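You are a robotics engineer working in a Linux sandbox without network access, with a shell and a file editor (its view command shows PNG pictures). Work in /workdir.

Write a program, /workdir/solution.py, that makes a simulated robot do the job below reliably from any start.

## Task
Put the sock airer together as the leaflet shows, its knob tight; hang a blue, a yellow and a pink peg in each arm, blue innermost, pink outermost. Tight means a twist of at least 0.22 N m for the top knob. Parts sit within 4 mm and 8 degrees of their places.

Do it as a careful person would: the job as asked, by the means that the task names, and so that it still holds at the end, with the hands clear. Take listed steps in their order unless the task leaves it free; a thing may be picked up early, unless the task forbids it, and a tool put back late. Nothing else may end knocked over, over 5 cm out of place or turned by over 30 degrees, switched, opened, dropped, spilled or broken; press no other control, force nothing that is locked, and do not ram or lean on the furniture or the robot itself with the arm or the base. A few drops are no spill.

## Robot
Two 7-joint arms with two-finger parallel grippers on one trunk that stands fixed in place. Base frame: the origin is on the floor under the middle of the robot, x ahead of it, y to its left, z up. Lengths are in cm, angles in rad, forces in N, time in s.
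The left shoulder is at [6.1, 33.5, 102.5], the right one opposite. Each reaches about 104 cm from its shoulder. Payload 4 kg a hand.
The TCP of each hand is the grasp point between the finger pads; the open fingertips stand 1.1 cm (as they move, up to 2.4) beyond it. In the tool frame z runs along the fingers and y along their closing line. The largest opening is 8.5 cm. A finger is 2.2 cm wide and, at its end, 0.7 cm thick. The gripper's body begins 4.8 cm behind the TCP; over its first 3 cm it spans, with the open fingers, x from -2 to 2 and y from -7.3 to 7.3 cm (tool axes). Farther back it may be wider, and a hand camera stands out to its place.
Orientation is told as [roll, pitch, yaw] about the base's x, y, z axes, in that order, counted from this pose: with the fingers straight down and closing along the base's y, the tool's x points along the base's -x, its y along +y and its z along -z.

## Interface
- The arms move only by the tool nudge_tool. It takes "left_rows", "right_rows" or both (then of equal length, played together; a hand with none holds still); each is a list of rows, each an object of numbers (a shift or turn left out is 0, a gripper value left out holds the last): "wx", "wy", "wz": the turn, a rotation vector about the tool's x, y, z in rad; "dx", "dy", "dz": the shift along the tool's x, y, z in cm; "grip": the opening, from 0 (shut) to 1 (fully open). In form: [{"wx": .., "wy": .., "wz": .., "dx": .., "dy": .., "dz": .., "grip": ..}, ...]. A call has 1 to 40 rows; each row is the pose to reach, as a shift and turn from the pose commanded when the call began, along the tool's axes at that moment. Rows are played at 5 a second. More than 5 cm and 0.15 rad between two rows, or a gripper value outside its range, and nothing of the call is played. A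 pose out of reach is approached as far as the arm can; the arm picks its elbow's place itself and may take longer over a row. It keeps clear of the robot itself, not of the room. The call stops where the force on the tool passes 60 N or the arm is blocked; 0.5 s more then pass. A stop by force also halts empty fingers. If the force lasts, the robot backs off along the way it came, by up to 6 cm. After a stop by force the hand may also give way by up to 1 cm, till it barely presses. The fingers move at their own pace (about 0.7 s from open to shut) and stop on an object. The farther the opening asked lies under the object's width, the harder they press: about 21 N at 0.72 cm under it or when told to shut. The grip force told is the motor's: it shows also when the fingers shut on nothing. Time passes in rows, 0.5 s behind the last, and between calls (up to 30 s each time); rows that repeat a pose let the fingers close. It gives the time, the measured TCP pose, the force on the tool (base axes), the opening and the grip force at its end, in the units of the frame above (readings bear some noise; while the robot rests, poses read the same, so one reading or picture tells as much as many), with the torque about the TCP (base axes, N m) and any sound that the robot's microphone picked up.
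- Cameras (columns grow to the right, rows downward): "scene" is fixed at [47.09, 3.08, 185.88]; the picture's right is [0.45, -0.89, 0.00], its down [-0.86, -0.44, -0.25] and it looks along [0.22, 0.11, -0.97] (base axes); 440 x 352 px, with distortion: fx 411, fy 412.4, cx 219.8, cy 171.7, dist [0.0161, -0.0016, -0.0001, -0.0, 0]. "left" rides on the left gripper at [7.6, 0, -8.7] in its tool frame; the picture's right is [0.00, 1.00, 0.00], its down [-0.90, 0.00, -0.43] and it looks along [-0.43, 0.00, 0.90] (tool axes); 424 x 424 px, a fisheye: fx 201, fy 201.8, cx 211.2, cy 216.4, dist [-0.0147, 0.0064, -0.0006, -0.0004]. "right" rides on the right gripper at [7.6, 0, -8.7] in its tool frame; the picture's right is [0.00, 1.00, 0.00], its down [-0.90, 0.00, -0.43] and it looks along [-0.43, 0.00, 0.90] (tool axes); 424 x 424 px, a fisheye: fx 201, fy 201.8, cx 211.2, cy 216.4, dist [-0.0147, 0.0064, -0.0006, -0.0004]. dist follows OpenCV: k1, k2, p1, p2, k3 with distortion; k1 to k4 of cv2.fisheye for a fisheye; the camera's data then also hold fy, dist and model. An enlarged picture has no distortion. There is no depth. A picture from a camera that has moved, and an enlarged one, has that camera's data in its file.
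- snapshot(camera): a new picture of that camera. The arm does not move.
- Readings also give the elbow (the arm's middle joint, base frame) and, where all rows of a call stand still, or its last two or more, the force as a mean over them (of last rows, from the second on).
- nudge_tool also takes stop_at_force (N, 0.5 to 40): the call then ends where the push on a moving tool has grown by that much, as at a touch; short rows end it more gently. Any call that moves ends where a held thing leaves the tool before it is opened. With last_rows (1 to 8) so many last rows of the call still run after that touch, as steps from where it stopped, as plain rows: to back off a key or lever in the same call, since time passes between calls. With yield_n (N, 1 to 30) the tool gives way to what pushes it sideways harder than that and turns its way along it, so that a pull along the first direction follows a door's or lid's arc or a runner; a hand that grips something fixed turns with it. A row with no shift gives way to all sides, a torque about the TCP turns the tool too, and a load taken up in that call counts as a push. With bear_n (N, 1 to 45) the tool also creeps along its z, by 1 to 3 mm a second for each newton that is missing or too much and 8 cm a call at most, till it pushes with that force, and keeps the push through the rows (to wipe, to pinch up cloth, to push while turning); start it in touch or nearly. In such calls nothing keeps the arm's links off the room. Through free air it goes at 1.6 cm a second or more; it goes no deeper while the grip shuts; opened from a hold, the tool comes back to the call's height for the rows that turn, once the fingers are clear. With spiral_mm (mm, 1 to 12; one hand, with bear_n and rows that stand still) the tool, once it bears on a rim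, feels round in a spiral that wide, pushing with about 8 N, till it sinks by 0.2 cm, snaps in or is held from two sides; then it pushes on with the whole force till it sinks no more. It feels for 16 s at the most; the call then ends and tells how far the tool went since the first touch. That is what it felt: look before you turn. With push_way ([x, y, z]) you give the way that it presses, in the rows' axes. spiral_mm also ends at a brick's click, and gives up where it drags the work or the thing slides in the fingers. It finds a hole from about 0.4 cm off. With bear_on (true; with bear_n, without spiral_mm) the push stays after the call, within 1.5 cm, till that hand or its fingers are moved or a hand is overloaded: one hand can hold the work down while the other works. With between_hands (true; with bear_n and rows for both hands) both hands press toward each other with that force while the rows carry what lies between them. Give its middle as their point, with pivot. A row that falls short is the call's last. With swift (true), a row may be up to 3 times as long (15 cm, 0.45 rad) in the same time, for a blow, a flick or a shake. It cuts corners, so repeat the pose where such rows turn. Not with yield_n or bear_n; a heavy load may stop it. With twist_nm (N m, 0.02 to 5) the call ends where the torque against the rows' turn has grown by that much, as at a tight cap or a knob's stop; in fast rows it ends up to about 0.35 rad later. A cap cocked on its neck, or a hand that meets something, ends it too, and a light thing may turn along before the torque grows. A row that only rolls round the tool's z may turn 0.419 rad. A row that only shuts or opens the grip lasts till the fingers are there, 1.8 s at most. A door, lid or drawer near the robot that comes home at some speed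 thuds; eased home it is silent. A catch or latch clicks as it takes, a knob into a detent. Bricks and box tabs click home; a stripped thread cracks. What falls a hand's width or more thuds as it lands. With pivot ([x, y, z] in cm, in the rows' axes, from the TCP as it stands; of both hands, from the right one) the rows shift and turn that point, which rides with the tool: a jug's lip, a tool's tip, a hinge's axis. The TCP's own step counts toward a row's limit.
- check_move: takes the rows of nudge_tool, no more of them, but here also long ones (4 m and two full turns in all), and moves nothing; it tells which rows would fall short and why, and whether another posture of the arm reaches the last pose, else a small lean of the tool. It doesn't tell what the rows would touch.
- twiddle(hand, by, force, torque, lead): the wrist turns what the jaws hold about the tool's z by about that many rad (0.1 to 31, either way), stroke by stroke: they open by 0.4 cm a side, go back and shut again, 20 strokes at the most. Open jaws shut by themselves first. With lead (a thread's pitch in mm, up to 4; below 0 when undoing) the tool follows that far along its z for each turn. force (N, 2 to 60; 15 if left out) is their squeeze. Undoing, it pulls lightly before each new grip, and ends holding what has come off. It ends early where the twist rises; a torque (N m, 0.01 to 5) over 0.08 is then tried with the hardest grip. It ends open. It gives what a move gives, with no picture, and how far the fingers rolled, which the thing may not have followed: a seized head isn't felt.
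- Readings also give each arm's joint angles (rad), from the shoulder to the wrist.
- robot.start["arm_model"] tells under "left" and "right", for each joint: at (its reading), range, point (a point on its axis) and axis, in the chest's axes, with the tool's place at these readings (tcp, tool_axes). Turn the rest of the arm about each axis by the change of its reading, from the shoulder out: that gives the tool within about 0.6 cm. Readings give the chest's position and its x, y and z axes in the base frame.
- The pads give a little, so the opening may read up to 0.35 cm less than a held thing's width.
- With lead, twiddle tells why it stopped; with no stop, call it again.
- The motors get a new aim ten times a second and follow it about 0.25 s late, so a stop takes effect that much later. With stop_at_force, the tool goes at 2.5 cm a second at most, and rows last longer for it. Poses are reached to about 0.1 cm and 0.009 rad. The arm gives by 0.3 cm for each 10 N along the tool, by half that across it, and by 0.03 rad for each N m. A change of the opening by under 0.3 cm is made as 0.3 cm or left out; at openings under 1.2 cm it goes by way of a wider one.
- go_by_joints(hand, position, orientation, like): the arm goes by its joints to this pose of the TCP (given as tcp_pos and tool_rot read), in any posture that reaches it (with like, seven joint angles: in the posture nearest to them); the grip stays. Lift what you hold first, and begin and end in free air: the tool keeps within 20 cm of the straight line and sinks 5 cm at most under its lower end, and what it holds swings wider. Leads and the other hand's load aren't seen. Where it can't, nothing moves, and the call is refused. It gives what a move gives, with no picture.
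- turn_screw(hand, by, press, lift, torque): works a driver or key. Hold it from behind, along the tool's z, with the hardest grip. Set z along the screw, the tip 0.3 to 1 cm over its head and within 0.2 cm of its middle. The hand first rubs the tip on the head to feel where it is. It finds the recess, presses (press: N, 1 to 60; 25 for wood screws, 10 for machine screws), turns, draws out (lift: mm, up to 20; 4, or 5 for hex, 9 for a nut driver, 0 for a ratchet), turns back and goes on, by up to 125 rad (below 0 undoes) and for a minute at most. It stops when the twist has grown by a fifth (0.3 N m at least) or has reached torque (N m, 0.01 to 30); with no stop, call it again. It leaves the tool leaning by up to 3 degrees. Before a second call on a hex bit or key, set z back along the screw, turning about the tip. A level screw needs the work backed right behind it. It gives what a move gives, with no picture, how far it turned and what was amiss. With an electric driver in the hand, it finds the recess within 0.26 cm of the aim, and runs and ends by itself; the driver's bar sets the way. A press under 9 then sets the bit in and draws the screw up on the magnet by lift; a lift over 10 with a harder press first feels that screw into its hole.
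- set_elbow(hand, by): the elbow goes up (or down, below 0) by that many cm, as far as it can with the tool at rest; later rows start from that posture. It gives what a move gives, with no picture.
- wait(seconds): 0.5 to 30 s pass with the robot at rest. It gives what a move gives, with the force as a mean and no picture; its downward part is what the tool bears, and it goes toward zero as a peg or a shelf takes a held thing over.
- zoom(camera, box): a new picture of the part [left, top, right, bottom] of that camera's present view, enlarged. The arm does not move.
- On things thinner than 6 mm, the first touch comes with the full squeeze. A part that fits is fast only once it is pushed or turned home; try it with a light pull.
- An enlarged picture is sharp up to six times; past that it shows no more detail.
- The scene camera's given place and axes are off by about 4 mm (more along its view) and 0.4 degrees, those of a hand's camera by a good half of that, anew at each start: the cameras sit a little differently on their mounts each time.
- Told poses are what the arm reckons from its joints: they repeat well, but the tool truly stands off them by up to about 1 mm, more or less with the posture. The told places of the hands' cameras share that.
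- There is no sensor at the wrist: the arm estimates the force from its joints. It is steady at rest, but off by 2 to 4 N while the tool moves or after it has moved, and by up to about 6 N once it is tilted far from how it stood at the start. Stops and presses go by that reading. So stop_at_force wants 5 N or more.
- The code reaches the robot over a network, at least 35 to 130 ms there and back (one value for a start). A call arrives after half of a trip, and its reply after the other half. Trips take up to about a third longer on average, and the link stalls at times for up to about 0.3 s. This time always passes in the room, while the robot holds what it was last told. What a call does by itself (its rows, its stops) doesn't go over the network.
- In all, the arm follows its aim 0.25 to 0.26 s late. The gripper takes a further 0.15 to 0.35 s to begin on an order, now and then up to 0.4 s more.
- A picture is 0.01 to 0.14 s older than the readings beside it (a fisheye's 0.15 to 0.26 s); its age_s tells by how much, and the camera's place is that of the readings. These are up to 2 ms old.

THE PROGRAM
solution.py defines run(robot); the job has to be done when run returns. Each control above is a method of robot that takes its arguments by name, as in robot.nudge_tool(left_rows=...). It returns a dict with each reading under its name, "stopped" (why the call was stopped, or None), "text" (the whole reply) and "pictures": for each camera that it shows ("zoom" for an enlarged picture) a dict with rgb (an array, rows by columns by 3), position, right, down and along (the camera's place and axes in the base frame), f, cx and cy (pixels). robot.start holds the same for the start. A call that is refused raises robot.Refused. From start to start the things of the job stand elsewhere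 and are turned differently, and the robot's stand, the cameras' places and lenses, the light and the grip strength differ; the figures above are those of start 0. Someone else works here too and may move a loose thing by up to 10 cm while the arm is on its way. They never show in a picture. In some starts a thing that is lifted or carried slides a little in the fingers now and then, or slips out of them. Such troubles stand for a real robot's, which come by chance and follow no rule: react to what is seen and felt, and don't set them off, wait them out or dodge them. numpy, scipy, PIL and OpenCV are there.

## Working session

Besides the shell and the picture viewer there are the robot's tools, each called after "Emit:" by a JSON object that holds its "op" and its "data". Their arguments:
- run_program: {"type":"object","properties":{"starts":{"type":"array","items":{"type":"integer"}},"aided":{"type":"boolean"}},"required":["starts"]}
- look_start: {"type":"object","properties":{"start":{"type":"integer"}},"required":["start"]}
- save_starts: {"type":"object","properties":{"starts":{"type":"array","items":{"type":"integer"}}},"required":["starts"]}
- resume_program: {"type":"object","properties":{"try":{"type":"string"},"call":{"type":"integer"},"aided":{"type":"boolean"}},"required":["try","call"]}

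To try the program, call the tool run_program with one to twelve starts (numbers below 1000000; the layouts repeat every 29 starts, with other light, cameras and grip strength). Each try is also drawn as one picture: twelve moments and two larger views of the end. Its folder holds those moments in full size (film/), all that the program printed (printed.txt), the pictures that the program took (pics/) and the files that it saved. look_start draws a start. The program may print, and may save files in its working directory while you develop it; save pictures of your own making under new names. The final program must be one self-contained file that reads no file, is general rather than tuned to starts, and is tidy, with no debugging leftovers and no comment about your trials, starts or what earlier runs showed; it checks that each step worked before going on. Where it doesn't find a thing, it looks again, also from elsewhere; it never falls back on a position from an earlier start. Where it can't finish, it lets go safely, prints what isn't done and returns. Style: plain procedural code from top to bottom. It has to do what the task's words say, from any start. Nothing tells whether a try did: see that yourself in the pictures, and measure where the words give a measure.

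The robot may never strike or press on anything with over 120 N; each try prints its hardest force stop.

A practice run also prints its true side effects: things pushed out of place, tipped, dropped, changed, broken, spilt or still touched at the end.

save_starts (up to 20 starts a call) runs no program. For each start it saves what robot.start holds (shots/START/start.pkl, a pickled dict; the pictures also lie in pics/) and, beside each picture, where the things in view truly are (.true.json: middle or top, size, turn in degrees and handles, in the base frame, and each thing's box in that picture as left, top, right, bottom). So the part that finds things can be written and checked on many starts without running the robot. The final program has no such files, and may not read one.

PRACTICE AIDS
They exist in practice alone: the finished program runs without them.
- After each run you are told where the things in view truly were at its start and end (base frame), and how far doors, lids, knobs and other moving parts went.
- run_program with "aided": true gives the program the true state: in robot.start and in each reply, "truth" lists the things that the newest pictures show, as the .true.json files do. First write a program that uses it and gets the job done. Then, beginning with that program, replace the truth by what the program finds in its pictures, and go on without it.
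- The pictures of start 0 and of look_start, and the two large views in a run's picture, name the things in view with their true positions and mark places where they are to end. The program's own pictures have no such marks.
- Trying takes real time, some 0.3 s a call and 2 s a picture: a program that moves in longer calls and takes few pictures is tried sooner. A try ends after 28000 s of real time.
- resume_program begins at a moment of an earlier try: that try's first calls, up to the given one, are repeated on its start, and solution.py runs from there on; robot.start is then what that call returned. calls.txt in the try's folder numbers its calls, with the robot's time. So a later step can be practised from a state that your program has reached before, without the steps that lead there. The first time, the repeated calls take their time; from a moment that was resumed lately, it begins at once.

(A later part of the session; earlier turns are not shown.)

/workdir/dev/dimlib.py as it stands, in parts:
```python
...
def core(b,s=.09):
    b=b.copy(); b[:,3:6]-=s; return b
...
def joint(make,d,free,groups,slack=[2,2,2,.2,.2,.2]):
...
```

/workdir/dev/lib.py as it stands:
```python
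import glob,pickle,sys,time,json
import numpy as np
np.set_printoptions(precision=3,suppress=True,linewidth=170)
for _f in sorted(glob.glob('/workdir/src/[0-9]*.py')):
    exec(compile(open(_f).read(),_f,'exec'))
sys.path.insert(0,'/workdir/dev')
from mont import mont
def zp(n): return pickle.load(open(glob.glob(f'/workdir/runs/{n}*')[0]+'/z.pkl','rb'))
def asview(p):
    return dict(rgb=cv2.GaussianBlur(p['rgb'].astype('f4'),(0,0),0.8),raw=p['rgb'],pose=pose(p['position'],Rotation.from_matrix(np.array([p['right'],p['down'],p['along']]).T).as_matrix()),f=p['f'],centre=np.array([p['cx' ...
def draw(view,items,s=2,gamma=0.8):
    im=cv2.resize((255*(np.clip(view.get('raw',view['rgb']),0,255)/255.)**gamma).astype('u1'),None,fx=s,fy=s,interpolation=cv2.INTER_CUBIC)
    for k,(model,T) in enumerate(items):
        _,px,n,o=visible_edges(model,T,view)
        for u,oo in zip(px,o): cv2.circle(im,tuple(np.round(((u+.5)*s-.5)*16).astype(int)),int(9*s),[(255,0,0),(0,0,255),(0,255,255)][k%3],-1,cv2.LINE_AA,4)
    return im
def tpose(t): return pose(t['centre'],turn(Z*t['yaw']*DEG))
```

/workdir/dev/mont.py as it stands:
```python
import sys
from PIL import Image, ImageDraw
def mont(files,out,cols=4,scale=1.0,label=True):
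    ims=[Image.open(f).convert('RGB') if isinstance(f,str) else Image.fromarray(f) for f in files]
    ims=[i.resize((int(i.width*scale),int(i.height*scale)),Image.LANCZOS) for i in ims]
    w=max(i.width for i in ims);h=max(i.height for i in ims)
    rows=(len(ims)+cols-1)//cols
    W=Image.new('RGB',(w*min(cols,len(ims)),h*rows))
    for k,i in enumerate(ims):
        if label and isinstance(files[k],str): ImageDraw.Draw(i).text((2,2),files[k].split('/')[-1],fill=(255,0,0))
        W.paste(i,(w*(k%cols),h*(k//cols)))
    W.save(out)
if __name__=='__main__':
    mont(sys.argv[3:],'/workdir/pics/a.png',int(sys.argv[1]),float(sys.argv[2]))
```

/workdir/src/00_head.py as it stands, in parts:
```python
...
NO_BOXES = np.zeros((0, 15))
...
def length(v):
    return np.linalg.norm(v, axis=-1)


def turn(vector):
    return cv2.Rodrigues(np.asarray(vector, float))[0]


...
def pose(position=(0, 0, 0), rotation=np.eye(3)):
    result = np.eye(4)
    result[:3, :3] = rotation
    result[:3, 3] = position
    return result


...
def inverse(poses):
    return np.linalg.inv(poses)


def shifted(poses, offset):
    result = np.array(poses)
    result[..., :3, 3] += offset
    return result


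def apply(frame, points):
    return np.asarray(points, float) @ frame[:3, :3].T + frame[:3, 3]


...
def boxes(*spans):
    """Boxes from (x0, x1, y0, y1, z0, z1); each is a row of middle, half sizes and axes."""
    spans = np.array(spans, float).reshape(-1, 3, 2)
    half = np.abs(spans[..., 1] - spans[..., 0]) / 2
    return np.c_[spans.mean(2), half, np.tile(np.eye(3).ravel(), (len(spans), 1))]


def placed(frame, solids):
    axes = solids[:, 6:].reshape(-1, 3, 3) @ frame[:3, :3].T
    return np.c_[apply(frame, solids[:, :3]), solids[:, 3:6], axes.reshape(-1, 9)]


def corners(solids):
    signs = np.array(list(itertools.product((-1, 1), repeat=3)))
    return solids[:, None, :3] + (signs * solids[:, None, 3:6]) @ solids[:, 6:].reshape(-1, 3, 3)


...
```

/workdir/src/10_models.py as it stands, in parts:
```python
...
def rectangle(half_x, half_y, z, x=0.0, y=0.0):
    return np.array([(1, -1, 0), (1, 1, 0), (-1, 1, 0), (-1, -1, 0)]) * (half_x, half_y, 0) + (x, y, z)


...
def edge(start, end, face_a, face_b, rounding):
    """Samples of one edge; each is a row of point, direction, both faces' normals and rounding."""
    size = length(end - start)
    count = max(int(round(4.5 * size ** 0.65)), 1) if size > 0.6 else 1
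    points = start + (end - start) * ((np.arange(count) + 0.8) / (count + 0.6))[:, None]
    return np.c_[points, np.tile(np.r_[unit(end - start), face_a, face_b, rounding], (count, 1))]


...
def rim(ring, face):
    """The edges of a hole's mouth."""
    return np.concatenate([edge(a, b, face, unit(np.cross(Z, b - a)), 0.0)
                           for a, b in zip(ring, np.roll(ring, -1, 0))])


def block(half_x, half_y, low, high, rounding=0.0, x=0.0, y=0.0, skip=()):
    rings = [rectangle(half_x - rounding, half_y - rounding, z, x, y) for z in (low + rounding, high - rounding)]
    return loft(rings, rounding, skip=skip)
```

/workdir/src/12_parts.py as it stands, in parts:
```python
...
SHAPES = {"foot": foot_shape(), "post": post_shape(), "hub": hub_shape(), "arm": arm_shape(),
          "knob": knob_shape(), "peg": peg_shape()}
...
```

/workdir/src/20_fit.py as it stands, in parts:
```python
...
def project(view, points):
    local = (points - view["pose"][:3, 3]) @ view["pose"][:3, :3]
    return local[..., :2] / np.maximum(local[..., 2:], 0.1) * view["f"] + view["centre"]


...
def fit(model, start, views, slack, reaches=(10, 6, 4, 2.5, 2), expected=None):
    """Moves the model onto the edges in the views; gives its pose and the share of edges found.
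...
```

Emit:
{"op": "run_program", "data": {"starts": [0,3,8,19], "aided": true}}

```text
start 0: the program ran to its end; ended at 56 s after 49 calls; force stops 0; side effects: none; picture: runs/016_start0/film.png
truly, at the start (base frame, cm): airer foot middle [71.9, 19.2, 74.6], turned 10.0 degrees; square post middle [83.2, 40.9, 81.8], turned -87.0 degrees; square hub middle [78.1, -11.8, 74.0], turned -5.0 degrees; slotted arm middle [67.6, 47.9, 74.7], turned -87.0 degrees; slotted arm middle [73.1, 48.2, 74.7], turned -87.0 degrees; slotted arm middle [71.1, -14.5, 74.7], turned -100.0 degrees; slotted arm middle [72.6, -30.1, 73.3], turned -148.0 degrees; pink airer peg middle [59.7, 55.2, 75.9], turned -87.0 degrees; blue airer peg middle [59.9, 51.0, 75.9], turned -87.0 degrees; yellow airer peg middle [60.2, 46.8, 75.9], turned -87.0 degrees; yellow airer peg middle [60.4, 42.6, 75.9], turned -87.0 degrees; pink airer peg middle [60.6, 38.4, 75.9], turned -87.0 degrees; blue airer peg middle [60.8, 34.2, 75.9], turned -87.0 degrees; yellow airer peg middle [60.0, -7.4, 75.9], turned -90.0 degrees; pink airer peg middle [60.0, -11.6, 75.9], turned -90.0 degrees; blue airer peg middle [60.0, -15.8, 75.9], turned -90.0 degrees
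truly, at the end (base frame, cm): airer foot middle [71.9, 19.2, 74.6], turned 10.0 degrees; square post middle [83.2, 40.9, 81.8], turned -87.0 degrees; square hub middle [78.1, -11.8, 74.0], turned -5.0 degrees; slotted arm middle [67.6, 47.9, 74.7], turned -87.0 degrees; slotted arm middle [73.1, 48.2, 74.7], turned -87.0 degrees; slotted arm middle [71.1, -14.5, 74.7], turned -100.0 degrees; slotted arm middle [72.6, -30.1, 73.3], turned -148.0 degrees; pink airer peg middle [59.7, 55.2, 75.9], turned -87.0 degrees; blue airer peg middle [59.9, 51.0, 75.9], turned -87.0 degrees; yellow airer peg middle [60.2, 46.8, 75.9], turned -87.0 degrees; yellow airer peg middle [60.4, 42.6, 75.9], turned -87.0 degrees; pink airer peg middle [60.6, 38.4, 75.9], turned -87.0 degrees; blue airer peg middle [60.8, 34.2, 75.9], turned -87.0 degrees; yellow airer peg middle [60.0, -7.4, 75.9], turned -90.0 degrees; pink airer peg middle [60.0, -11.6, 75.9], turned -90.0 degrees; blue airer peg middle [60.0, -15.8, 75.9], turned -90.0 degrees
left [-1.007  0.028 -0.033  1.904 -0.003  1.211  0.012]
right [-1.018  0.028 -0.044  1.902 -0.002  1.213  0.016]
mosaic 9.782959461212158 [73.41123824 16.51554737 72.        ]
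left foot [54.88  0.53  0.51  0.  ] [ 0.009  0.822 -0.346  1.475  0.478  0.567 -0.351]
left post [62.02  0.74  0.68  0.  ] [-0.272  0.764 -0.349  1.119  0.351  0.785 -0.204]
left arm [57.57  0.8   0.72  0.  ] [-0.414  0.845 -0.33   1.333  0.335  0.845 -0.223]
left arm [56.13  0.56  0.53  0.  ] [-0.386  0.834 -0.284  1.41   0.372  0.588 -0.264]
left rack [58.94  1.17  0.92  0.  ] [-0.405  0.716 -0.365  1.279  0.26   1.19  -0.182]
right hub [62.54  0.72  0.66  0.  ] [ 0.106  0.998 -0.398  1.112  0.485  0.764 -0.279]
right arm [55.27  0.54  0.52  0.  ] [ 0.052  0.834 -0.389  1.449  0.51   0.595 -0.368]
right arm [60.68  0.86  0.76  0.  ] [-0.145  0.937 -0.389  1.204  0.405  0.895 -0.253]
real 49.359623432159424 02:13:06

start 3: the program ran to its end; ended at 60 s after 49 calls; force stops 0; side effects: none; picture: runs/016_start3/film.png
truly, at the start (base frame, cm): airer foot middle [57.3, -42.4, 74.6], turned 45.0 degrees; square post middle [83.1, -32.7, 81.8], turned -133.0 degrees; square hub middle [44.7, -68.8, 74.0], turned -125.0 degrees; slotted arm middle [70.4, -6.6, 73.0], turned -145.0 degrees; slotted arm middle [78.2, -25.5, 74.0], turned -145.0 degrees; slotted arm middle [24.3, -69.8, 72.9], turned 49.0 degrees; slotted arm middle [35.6, -64.3, 74.7], turned -135.0 degrees; pink airer peg middle [77.0, -5.9, 75.9], turned -133.0 degrees; blue airer peg middle [74.2, -9.0, 75.9], turned -133.0 degrees; yellow airer peg middle [71.3, -12.0, 75.9], turned -133.0 degrees; yellow airer peg middle [68.4, -15.1, 75.9], turned -133.0 degrees; pink airer peg middle [65.6, -18.2, 75.9], turned -133.0 degrees; blue airer peg middle [62.7, -21.3, 75.9], turned -133.0 degrees; yellow airer peg middle [31.8, -49.6, 75.9], turned -135.0 degrees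; pink airer peg middle [28.8, -52.6, 75.9], turned -135.0 degrees; blue airer peg middle [25.9, -55.6, 75.9], turned -135.0 degrees
truly, at the end (base frame, cm): airer foot middle [57.3, -42.4, 74.6], turned 45.0 degrees; square post middle [83.1, -32.7, 81.8], turned -133.0 degrees; square hub middle [44.7, -68.8, 74.0], turned -125.0 degrees; slotted arm middle [70.4, -6.6, 73.0], turned -145.0 degrees; slotted arm middle [78.2, -25.5, 74.0], turned -145.0 degrees; slotted arm middle [24.3, -69.8, 72.9], turned 49.0 degrees; slotted arm middle [35.6, -64.3, 74.7], turned -135.0 degrees; pink airer peg middle [77.0, -5.9, 75.9], turned -133.0 degrees; blue airer peg middle [74.2, -9.0, 75.9], turned -133.0 degrees; yellow airer peg middle [71.3, -12.0, 75.9], turned -133.0 degrees; yellow airer peg middle [68.4, -15.1, 75.9], turned -133.0 degrees; pink airer peg middle [65.6, -18.2, 75.9], turned -133.0 degrees; blue airer peg middle [62.7, -21.3, 75.9], turned -133.0 degrees; yellow airer peg middle [31.8, -49.6, 75.9], turned -135.0 degrees; pink airer peg middle [28.8, -52.6, 75.9], turned -135.0 degrees; blue airer peg middle [25.9, -55.6, 75.9], turned -135.0 degrees
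left [-1.031  0.03  -0.061  1.902  0.     1.213  0.012]
right [-1.1    0.03  -0.131  1.902  0.005  1.21   0.007]
mosaic 9.675265312194824 [ 54.79428537 -31.41251118  72.        ]
right foot [53.35  0.89  0.78  0.  ] [-0.417  0.757 -0.396  1.524  0.337  0.927 -0.258]
right post [61.6   0.73  0.67  0.  ] [-0.197  0.761 -0.407  1.145  0.41   0.778 -0.244]
right hub [53.55  0.88  0.77  0.  ] [-0.908  0.756 -0.269  1.51   0.236  0.906 -0.182]
right arm [56.96  0.55  0.52  0.  ] [ 0.154  0.906 -0.438  1.377  0.59   0.627 -0.414]
right arm [59.92  0.64  0.6   0.  ] [-0.108  0.946 -0.428  1.236  0.529  0.707 -0.332]
right arm [41.91  0.63  0.59  0.  ] [-1.218  0.567 -0.147  1.939  0.129  0.642 -0.113]
right arm [44.35  0.72  0.66  0.  ] [-0.995  0.576 -0.257  1.854  0.206  0.737 -0.182]
right rack [63.21  1.08  0.88  0.  ] [ 0.044  0.871 -0.576  1.068  0.494  1.15  -0.269]
real 51.463122844696045 02:13:08

start 8: the program ran to its end; ended at 56 s after 49 calls; force stops 0; side effects: none; picture: runs/016_start8/film.png
truly, at the start (base frame, cm): airer foot middle [72.3, 11.8, 74.6], turned 129.0 degrees; square post middle [80.2, 41.7, 81.8], turned -86.0 degrees; square hub middle [74.8, -31.0, 74.0], turned 16.0 degrees; slotted arm middle [69.5, 40.3, 74.3], turned 169.0 degrees; slotted arm middle [70.0, 32.2, 73.0], turned -142.0 degrees; slotted arm middle [64.4, -21.0, 74.0], turned -92.0 degrees; slotted arm middle [83.5, -16.6, 72.9], turned 178.0 degrees; pink airer peg middle [56.5, 55.6, 75.9], turned -86.0 degrees; blue airer peg middle [56.7, 51.4, 75.9], turned -86.0 degrees; yellow airer peg middle [57.0, 47.2, 75.9], turned -86.0 degrees; yellow airer peg middle [57.3, 43.0, 75.9], turned -86.0 degrees; pink airer peg middle [57.6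, 38.8, 75.9], turned -86.0 degrees; blue airer peg middle [57.9, 34.6, 75.9], turned -86.0 degrees; yellow airer peg middle [60.1, -8.5, 75.9], turned -92.0 degrees; pink airer peg middle [60.0, -12.7, 75.9], turned -92.0 degrees; blue airer peg middle [59.9, -16.9, 75.9], turned -92.0 degrees
truly, at the end (base frame, cm): airer foot middle [72.3, 11.8, 74.6], turned 129.0 degrees; square post middle [80.2, 41.7, 81.8], turned -86.0 degrees; square hub middle [74.8, -31.0, 74.0], turned 16.0 degrees; slotted arm middle [69.5, 40.3, 74.3], turned 169.0 degrees; slotted arm middle [70.0, 32.2, 73.0], turned -142.0 degrees; slotted arm middle [64.4, -21.0, 74.0], turned -92.0 degrees; slotted arm middle [83.5, -16.6, 72.9], turned 178.0 degrees; pink airer peg middle [56.5, 55.6, 75.9], turned -86.0 degrees; blue airer peg middle [56.7, 51.4, 75.9], turned -86.0 degrees; yellow airer peg middle [57.0, 47.2, 75.9], turned -86.0 degrees; yellow airer peg middle [57.3, 43.0, 75.9], turned -86.0 degrees; pink airer peg middle [57.6, 38.8, 75.9], turned -86.0 degrees; blue airer peg middle [57.9, 34.6, 75.9], turned -86.0 degrees; yellow airer peg middle [60.1, -8.5, 75.9], turned -92.0 degrees; pink airer peg middle [60.0, -12.7, 75.9], turned -92.0 degrees; blue airer peg middle [59.9, -16.9, 75.9], turned -92.0 degrees
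left [-1.07   0.03  -0.098  1.902 -0.002  1.211  0.012]
right [-1.019  0.026 -0.049  1.904  0.     1.211  0.012]
mosaic 9.73788571357727 [67.34875338 14.02288968 72.        ]
left foot [57.17  0.58  0.55  0.  ] [ 0.082  0.88  -0.426  1.372  0.557  0.646 -0.391]
left post [59.32  0.68  0.63  0.  ] [-0.34   0.709 -0.419  1.251  0.424  0.731 -0.271]
left arm [58.08  0.81  0.72  0.  ] [-0.335  0.873 -0.414  1.319  0.419  0.852 -0.272]
left arm [57.99  0.78  0.7   0.  ] [-0.213  0.895 -0.426  1.323  0.449  0.836 -0.293]
left rack [56.18  1.11  0.89  0.  ] [-0.492  0.667 -0.45   1.401  0.3    1.14  -0.218]
right hub [56.17  0.55  0.52  0.  ] [-0.143  0.852 -0.3    1.403  0.396  0.59  -0.281]
right arm [53.97  0.71  0.65  0.  ] [-0.009  0.785 -0.36   1.503  0.382  0.745 -0.284]
right arm [59.97  0.4   0.39  0.  ] [ 0.075  0.984 -0.267  1.248  0.496  0.433 -0.353]
real 50.32352805137634 02:13:07

start 19: the program ran to its end; ended at 59 s after 49 calls; force stops 0; side effects: none; picture: runs/016_start19/film.png
truly, at the start (base frame, cm): airer foot middle [44.7, 53.9, 74.6], turned -75.0 degrees; square post middle [36.1, 77.7, 81.8], turned -45.0 degrees; square hub middle [74.0, 41.1, 74.0], turned -37.0 degrees; slotted arm middle [19.9, 72.3, 74.7], turned -45.0 degrees; slotted arm middle [23.8, 76.3, 74.7], turned -45.0 degrees; slotted arm middle [55.8, 16.7, 73.4], turned 135.0 degrees; slotted arm middle [74.3, 29.1, 74.6], turned 155.0 degrees; pink airer peg middle [9.2, 72.4, 75.9], turned -45.0 degrees; blue airer peg middle [12.2, 69.5, 75.9], turned -45.0 degrees; yellow airer peg middle [15.2, 66.5, 75.9], turned -45.0 degrees; yellow airer peg middle [18.1, 63.6, 75.9], turned -45.0 degrees; pink airer peg middle [21.1, 60.6, 75.9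], turned -45.0 degrees; blue airer peg middle [24.1, 57.7, 75.9], turned -45.0 degrees; yellow airer peg middle [54.3, 28.9, 75.9], turned -47.0 degrees; pink airer peg middle [57.2, 25.8, 75.9], turned -47.0 degrees; blue airer peg middle [60.1, 22.8, 75.9], turned -47.0 degrees
truly, at the end (base frame, cm): airer foot middle [44.7, 53.9, 74.6], turned -75.0 degrees; square post middle [36.1, 77.7, 81.8], turned -45.0 degrees; square hub middle [74.0, 41.1, 74.0], turned -37.0 degrees; slotted arm middle [19.9, 72.3, 74.7], turned -45.0 degrees; slotted arm middle [23.8, 76.3, 74.7], turned -45.0 degrees; slotted arm middle [55.8, 16.7, 73.4], turned 135.0 degrees; slotted arm middle [74.3, 29.1, 74.6], turned 155.0 degrees; pink airer peg middle [9.2, 72.4, 75.9], turned -45.0 degrees; blue airer peg middle [12.2, 69.5, 75.9], turned -45.0 degrees; yellow airer peg middle [15.2, 66.5, 75.9], turned -45.0 degrees; yellow airer peg middle [18.1, 63.6, 75.9], turned -45.0 degrees; pink airer peg middle [21.1, 60.6, 75.9], turned -45.0 degrees; blue airer peg middle [24.1, 57.7, 75.9], turned -45.0 degrees; yellow airer peg middle [54.3, 28.9, 75.9], turned -47.0 degrees; pink airer peg middle [57.2, 25.8, 75.9], turned -47.0 degrees; blue airer peg middle [60.1, 22.8, 75.9], turned -47.0 degrees
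left [-1.119  0.03  -0.148  1.902  0.     1.21   0.01 ]
right [-0.969  0.023  0.     1.909  0.002  1.206  0.012]
mosaic 10.230436563491821 [35.58756266 55.37284063 72.        ]
left foot [45.29  0.73  0.67  0.  ] [-0.691  0.599 -0.283  1.826  0.234  0.75  -0.202]
left post [59.97  1.31  0.97  0.  ] [-1.066  0.602 -0.164  1.22   0.099  1.332 -0.066]
left hub [55.75  0.54  0.51  0.  ] [-0.283  0.846 -0.288  1.419  0.389  0.579 -0.283]
left arm [42.94  0.69  0.64  0.  ] [-1.269  0.538 -0.047  1.902  0.033  0.7   -0.024]
left arm [47.88  0.78  0.7   0.  ] [-1.216  0.625 -0.051  1.724  0.042  0.796 -0.031]
left arm [53.57  0.87  0.77  0.  ] [ 0.007  0.815 -0.538  1.522  0.483  0.939 -0.37 ]
left arm [55.87  0.55  0.53  0.  ] [-0.169  0.853 -0.405  1.421  0.538  0.614 -0.384]
left rack [39.    0.85  0.75  0.  ] [-1.349  0.244 -0.119  2.037  0.038  0.862 -0.038]
real 53.147562742233276 02:13:10
```

```bash
cd /workdir; tail -qn1 runs/01[6-9]*/printed.txt; du -sh runs; df -h . | tail -1
```

```text
real 49.359623432159424 02:13:06
real 53.147562742233276 02:13:10
real 51.463122844696045 02:13:08
real 50.32352805137634 02:13:07
287M	runs
/dev/vda        252G  1.8G   80G   3% /
```

```bash
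cd /workdir; cat >> dev/lib.py <<'E'
def zs(name):
    z=pickle.load(open(f'/workdir/runs/{name}/z.pkl','rb'))
    for v in z.values(): v['rgb']=v['rgb'].astype('f4')
    return z
def u8(v): return np.clip(v['rgb'],0,255).astype('u1')
E
cat > /tmp/k.py <<'E'
import sys; sys.path.insert(0,'dev')
from lib import *
mont([cv2.resize(u8(zs(f'016_start{s}')['scene']),(900,900),interpolation=cv2.INTER_AREA) for s in (0,3,8,19)],'pics/a.png',2,1)
E
python3 /tmp/k.py
```

```text
(no output)
```

View /workdir/pics/a.png

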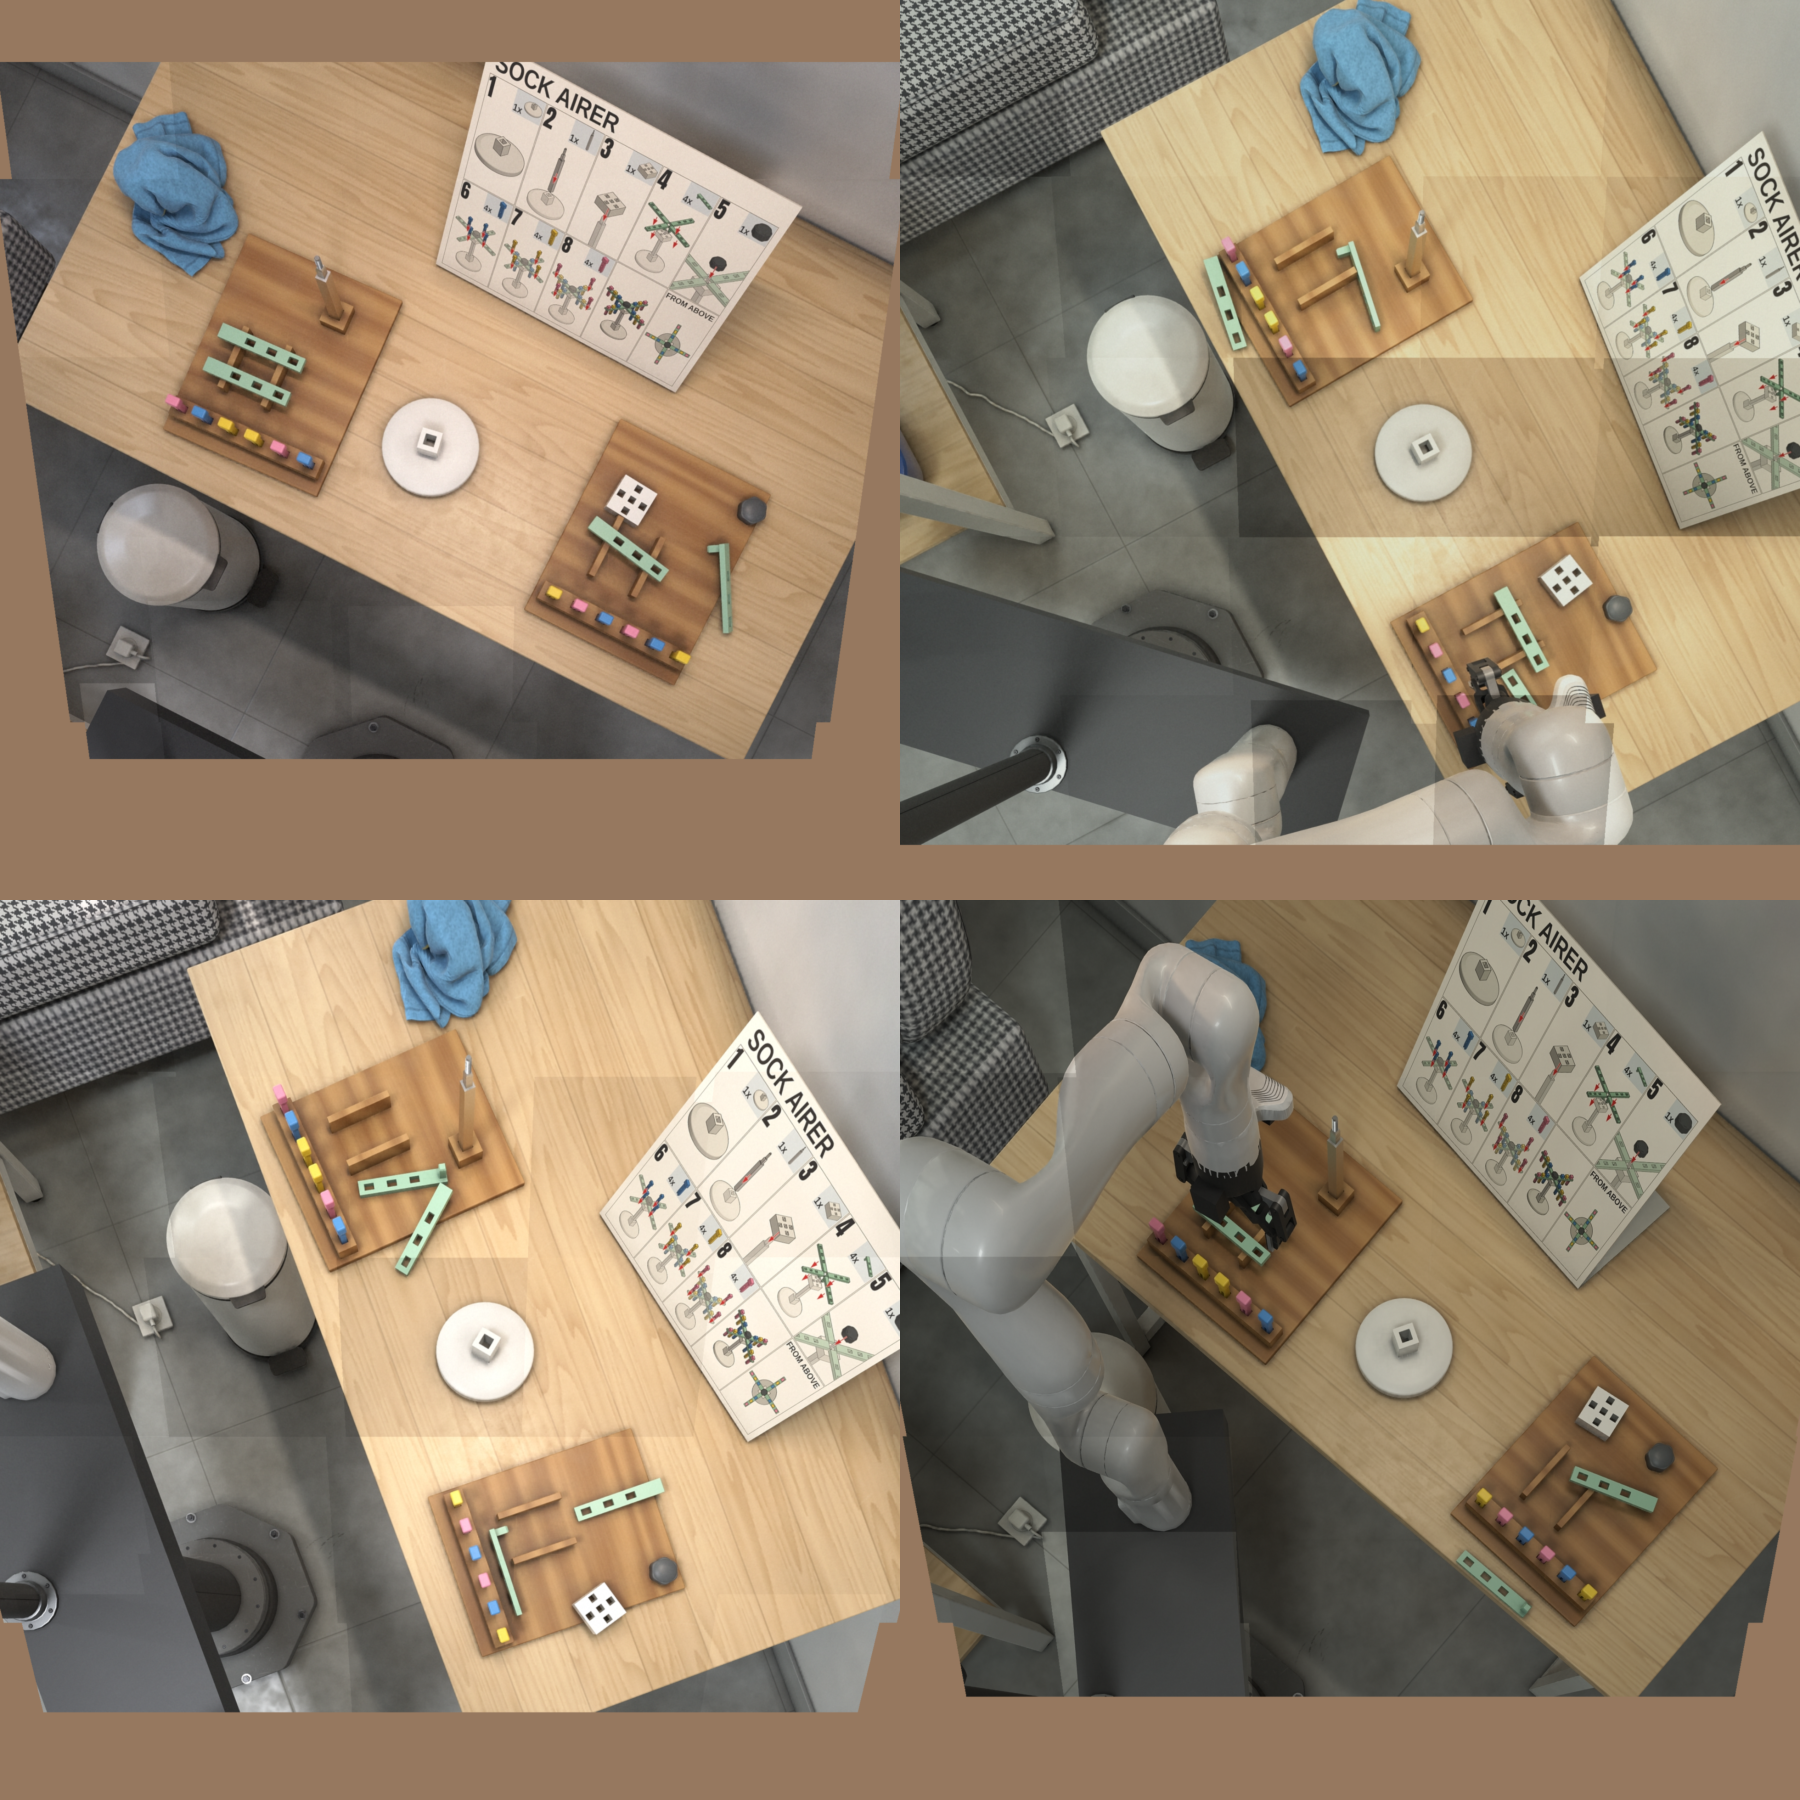

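```bash
cd /workdir; cat >> dev/lib.py <<'E'
def wire(im,view,solids,s=1,col=(0,255,255),off=(0,0)):
    for c in corners(solids):
        p=((project(view,c)-off+.5)*s-.5)
        for i in range(8):
            for b in (1,2,4):
                if not i&b: cv2.line(im,tuple(np.round(p[i]*16).astype(int)),tuple(np.round(p[i|b]*16).astype(int)),col,1,cv2.LINE_AA,4)
    return im
def sub(view,c,r):
    u=project(view,np.array(c,float)); k=length(project(view,c+view['pose'][:3,0])-u); lo=np.maximum(u-r*k,0).astype(int); hi=(u+r*k).astype(int)
    return {**view,'rgb':view['rgb'][lo[1]:hi[1],lo[0]:hi[0]],'centre':view['centre']-lo}
E
cat > /tmp/k.py <<'E'
import sys; sys.path.insert(0,'dev')
from lib import *
o=[]
for s in (0,8,19,3):
    z=zs(f'016_start{s}'); v=z['scene']; P=[t for t in v['truth'] if 'peg' in t['name']]
    Fs=[]
    for g in (P[:6],P[6:]):
        T=tpose(g[0])@pose([10.5,0,-3]);
        # align the camera on the peg heads
        d=[]
        for t in g:
            b=max((fit(SHAPES['peg'],shifted(tpose(t),[dx,dy,3]),[v],[1,1,.01,.01,.01,.02],(5,3,2)) for dx in np.arange(-1.5,1.6,.5) for dy in np.arange(-1.5,1.6,.5)),key=lambda r:r[1]); d.append(b[0][:3,3]-t['centre']-3*Z)
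        d=np.median(d,0); print(s,d); T=shifted(T,d); Fs.append(T)
        w=sub(v,apply(T,[0,12,0]),22); im=cv2.resize(u8(w),None,fx=1.,fy=1.)
        B=boxes((-13,13,-3.3,29,-.9,0),(-12.2,12.2,-1.4,1.4,0,2.2),(-4,-3,5.2,15.2,0,2.4),(3,4,5.2,15.2,0,2.4),(3.2,6.8,20.9,24.5,0,2))
        if s!=3: o.append(wire(im,w,placed(T,B),1.))
    print('rel',inverse(Fs[0])@Fs[1][:,3])
    # leaflet's lower corners
    for u in {0:[(436,265),(678,391),(802,208)],3:[(680,277),(780,527),(863,131)],8:[(600,315),(748,541),(758,112)],19:[(497,186),(679,388),(821,205)]}[s]:
        r=v['pose'][:3,:3]@np.r_[(np.array(u)*1960/900-v['centre'])/v['f'],1]; e=v['pose'][:3,3]
        M=pose((Fs[0][:3,3]+Fs[1][:3,3])/2,turn(Z*np.arctan2(*(Fs[1][:3,3]-Fs[0][:3,3])[1::-1])))
        print('   leaflet',[apply(inverse(M),e+r*(zz-e[2])/r[2]) for zz in (72,95)])
mont(o,'pics/a.png',3,1)
E
python3 /tmp/k.py
```

```text
0 [ 0.197  0.041 -0.001]
0 [ 0.426 -0.04   0.   ]
rel [62.608 -3.301  0.001  1.   ]
   leaflet [array([-18.141,  37.612,  -0.9  ]), array([-12.391,  27.321,  22.1  ])]
   leaflet [array([24.299, 37.28 , -0.9  ]), array([21.478, 27.056, 22.1  ])]
   leaflet [array([28.528, 71.405, -0.9  ]), array([24.853, 54.289, 22.1  ])]
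8 [-0.172 -0.027 -0.   ]
8 [-0.325 -0.335  0.   ]
rel [64.434 -2.152  0.001  1.   ]
   leaflet [array([-11.249,  38.753,  -0.9  ]), array([-0.845, 28.963, 22.1  ])]
   leaflet [array([30.048, 46.53 , -0.9  ]), array([31.514, 35.057, 22.1  ])]
   leaflet [array([-30.985,  73.563,  -0.9  ]), array([-16.309,  56.239,  22.1  ])]
19 [-0.985  0.747 -0.   ]
19 [-0.486  0.93  -0.   ]
rel [62.866  1.246  0.     1.   ]
   leaflet [array([-30.351,  42.707,  -0.9  ]), array([-20.599,  28.967,  22.1  ])]
   leaflet [array([11.479, 36.453, -0.9  ]), array([14.325, 23.745, 22.1  ])]
   leaflet [array([10.43 , 72.469, -0.9  ]), array([13.45 , 53.815, 22.1  ])]
3 [-0.07   0.092 -0.   ]
3 [ 0.304 -0.054  0.001]
rel [62.632 -3.247  0.001  1.   ]
   leaflet [array([-16.137,  46.527,  -0.9  ]), array([-9.912, 35.391, 22.1  ])]
   leaflet [array([25.598, 42.986, -0.9  ]), array([23.47 , 32.559, 22.1  ])]
   leaflet [array([-23.666,  82.156,  -0.9  ]), array([-15.935,  63.889,  22.1  ])]
```

View /workdir/pics/a.png

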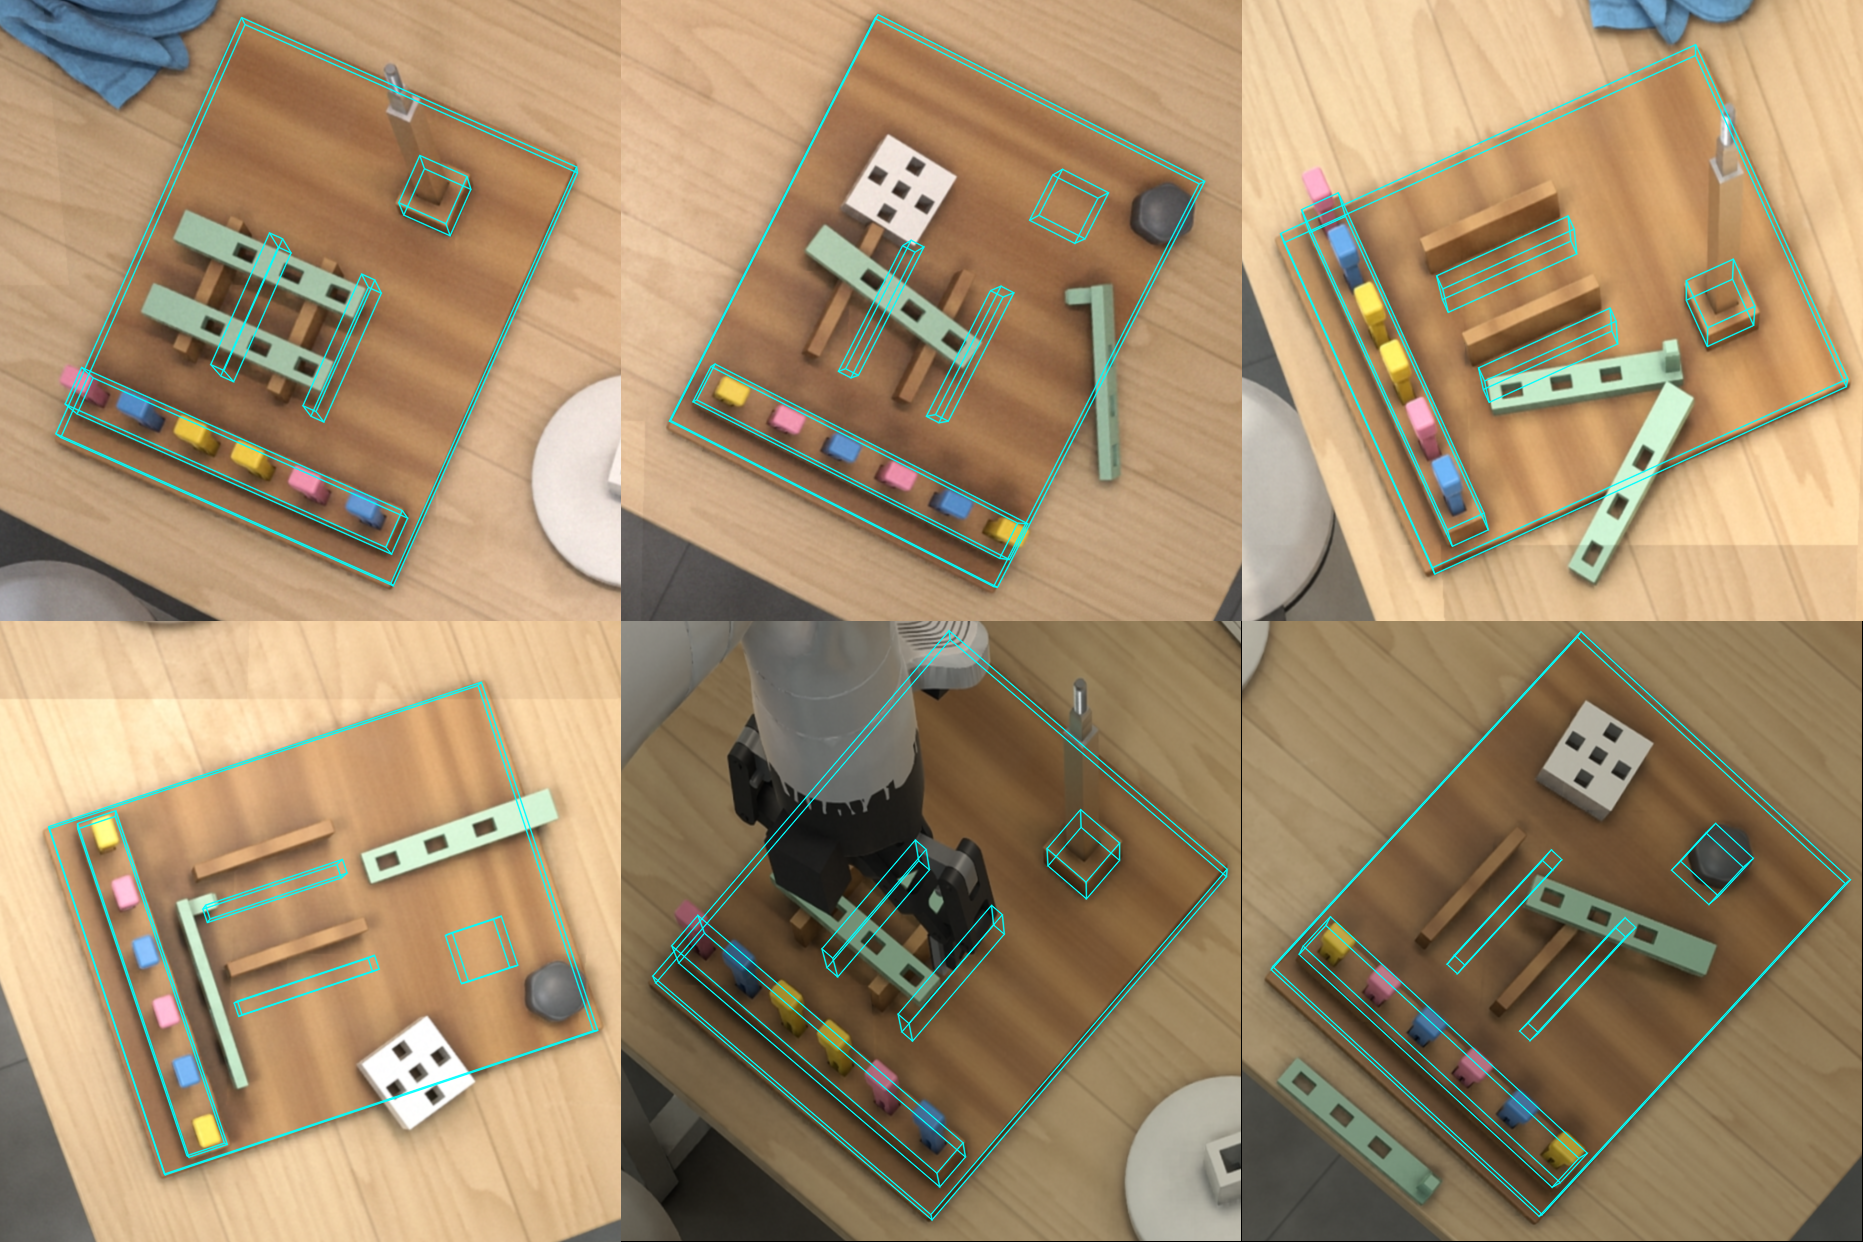

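```bash
cd /workdir; cat > dev/dims3.py <<'E'
from dimlib import *
def bx(x0,x1,y0,y1,z0,z1,skip=()): return block((x1-x0)/2,(y1-y0)/2,z0,z1,0,(x0+x1)/2,(y0+y1)/2,skip)
def board(d):
    S=[(-13,13,d['y0'],d['y1'],-.9,0),(-d['rl'],d['rl'],-d['rw'],d['rw'],0,d['rh']),(d['a']-d['w'],d['a']+d['w'],d['s0'],d['s1'],0,2.4),(d['b']-d['w'],d['b']+d['w'],d['s0'],d['s1'],0,2.4)]
    pe=[block(1,.7,4.6,6,.22,x) for x in (np.arange(6)-2.5)*4.2]
    return dict(edges=np.concatenate([bx(*s) for s in S]+pe),core=core(boxes(*S)))
G=[];A=[];F=[];PG=[]
for s in (0,8,19,3):
    z=zs(f'016_start{s}'); v=z['scene']; P=[t for t in v['truth'] if 'peg' in t['name']]
    G.append((tpose(P[0])@pose([10.5,0,-3]),[z['rack7']]))
    if s in(0,8): G.append((tpose(P[6])@pose([10.5,0,-3]),[v]))
    for n,w in z.items():
        if n.startswith('arm') and w['truth']['tilt']==0: A.append((shifted(tpose(w['truth']),Z),[w]))
        if n.startswith('fing'): F.append((w['tool'][w['camera']],[w])); print(w['opening'])
d=dict(y0=-3.3,y1=29,rl=12.2,rw=1.4,rh=2.2,a=-6.2,b=.8,w=.45,s0=5.2,s1=15.2)
o=joint(board,d,list(d),G,[1,1,1,.02,.02,.1])[:2]
def arm(d):
    e=[block(d['L']/2,1.1,-.4,.4)]
    e+=[rim(rectangle(d['sl']/2,d['sw']/2,s*.4,x),s*Z) for x in (d['s0'],d['s0']+3.5,d['s0']+7) for s in (-1,1)]
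    return dict(edges=np.concatenate(e),core=SHAPES['arm']['core'])
d=dict(L=13.6,sl=1.5,sw=1,s0=-1.8)
o+=joint(arm,d,list(d),A,[1,1,1,.01,.01,.1])[:1]
def fingers(d):
    e=[]
    for s in (1,-1):
        e+=[edge(np.array([x,s*y,d['z0']]),np.array([x,s*y,.55]),X*np.sign(x),n*s*Y,0) for x,y,n in [(1.1,d['i'],-1),(1.1,d['o'],1),(-1.1,d['i'],-1)]]
        e+=[edge(np.array([1.1-d['r'],s*4.4,1.1-d['r']]),np.array([1.1-d['r'],s*5.02,1.1-d['r']]),X,Z,d['r'])]*2
        e+=[edge(np.array([-.6,s*d['i'],1.1]),np.array([.6,s*d['i'],1.1]),-s*Y,Z,0),edge(np.array([-1.1,s*d['i'],d['z0']]),np.array([1.1,s*d['i'],d['z0']]),-s*Y,-Z,0)]
    return dict(edges=np.concatenate(e),core=NO_BOXES)
d=dict(i=4.26,o=4.96,z0=-2.65,r=.45)
o+=joint(fingers,d,['o','z0','r'],F,[1,1,1,.005,.005,.005])[:5]
mont(o,'pics/a.png',4,1.2)
E
python3 dev/dims3.py
```

```text
{'left': array(8.52), 'right': array(8.52)}
{'left': array(8.52), 'right': array(8.52)}
{'left': array(8.51), 'right': array(8.51)}
{'left': array(8.51), 'right': array(8.51)}
{'left': array(8.52), 'right': array(8.52)}
{'left': array(8.52), 'right': array(8.52)}
{'left': array(8.53), 'right': array(8.53)}
{'left': array(8.53), 'right': array(8.53)}
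board {'y0': '-3.710(0.009)', 'y1': '29.175(0.022)', 'rl': '12.231(0.012)', 'rw': '1.475(0.004)', 'rh': '1.924(0.024)', 'a': '-6.408(0.006)', 'b': '0.704(0.006)', 'w': '0.454(0.004)', 's0': '5.248(0.009)', 's1': '15.162(0.016)'}
   [60.126 44.818 72.543] [ -0.22   0.14 -86.95] 0.71
   [ 60.365 -17.915  72.791] [  0.58  -0.13 -89.78] 0.79
   [57.386 44.893 73.063] [  0.01  -0.15 -86.05] 0.74
   [ 59.486 -19.403  72.981] [  0.03   0.38 -91.6 ] 0.84
   [16.465 64.92  73.241] [ -0.33  -0.01 -44.66] 0.68
   [ 69.908 -13.296  73.309] [  -0.65    0.42 -133.09] 0.78
arm {'L': '13.567(0.022)', 'sl': '1.505(0.009)', 'sw': '0.990(0.008)', 's0': '-1.819(0.014)'}
   [67.398 47.963 75.267] [-12.83  -0.19 -86.78] 0.81
   [73.05  48.317 75.303] [ -0.15  -0.19 -86.87] 0.99
   [ 70.946 -14.355  75.655] [  -0.5    -0.37 -100.16] 0.99
   [19.739 72.212 76.028] [ -0.39  -0.16 -44.68] 0.94
   [23.599 76.146 76.016] [ -0.56  -0.12 -44.63] 0.94
   [ 35.8   -64.229  76.007] [  -0.17   -0.32 -134.79] 0.95
fingers {'o': '4.765(0.005)', 'z0': '-2.635(0.010)', 'r': '0.927(0.020)'}
   [60.319 44.796 91.642] [-179.77    1.11   12.22] 0.68
   [ 75.543 -12.571  82.402] [179.95 -19.3   16.51] 0.71
   [57.573 45.023 92.092] [179.76  -0.87  12.64] 0.67
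   [ 72.166 -31.169  82.769] [-179.83  -19.86    1.98] 0.76
   [71.193 40.963 82.75 ] [-179.83  -19.55    6.49] 0.69
   [16.633 65.138 92.283] [179.99   0.86  71.58] 0.69
   [ 45.005 -68.873  83.421] [-179.73    0.    -42.88] 0.76
   [ 68.76  -13.786  92.121] [-179.95  -10.22   17.22] 0.78
```

View /workdir/pics/a.png

```text
read_image /workdir/pics/a.png failed: ret.returncode=1, ret.stderr=b'convert: the picture is 9408x4704 pixels; each side may be at most 4096\n'
```

```bash
cd /workdir; sed -i 's/\[1,1,1,.02,.02,.1\])\[:2\]/[1,1,1,.02,.02,.1])[:1]/; s/\[:5\]$/[:4]/; s/4,1.2)/3,1.5)/' dev/dims3.py; python3 dev/dims3.py >/dev/null
```

```text
(no output)
```

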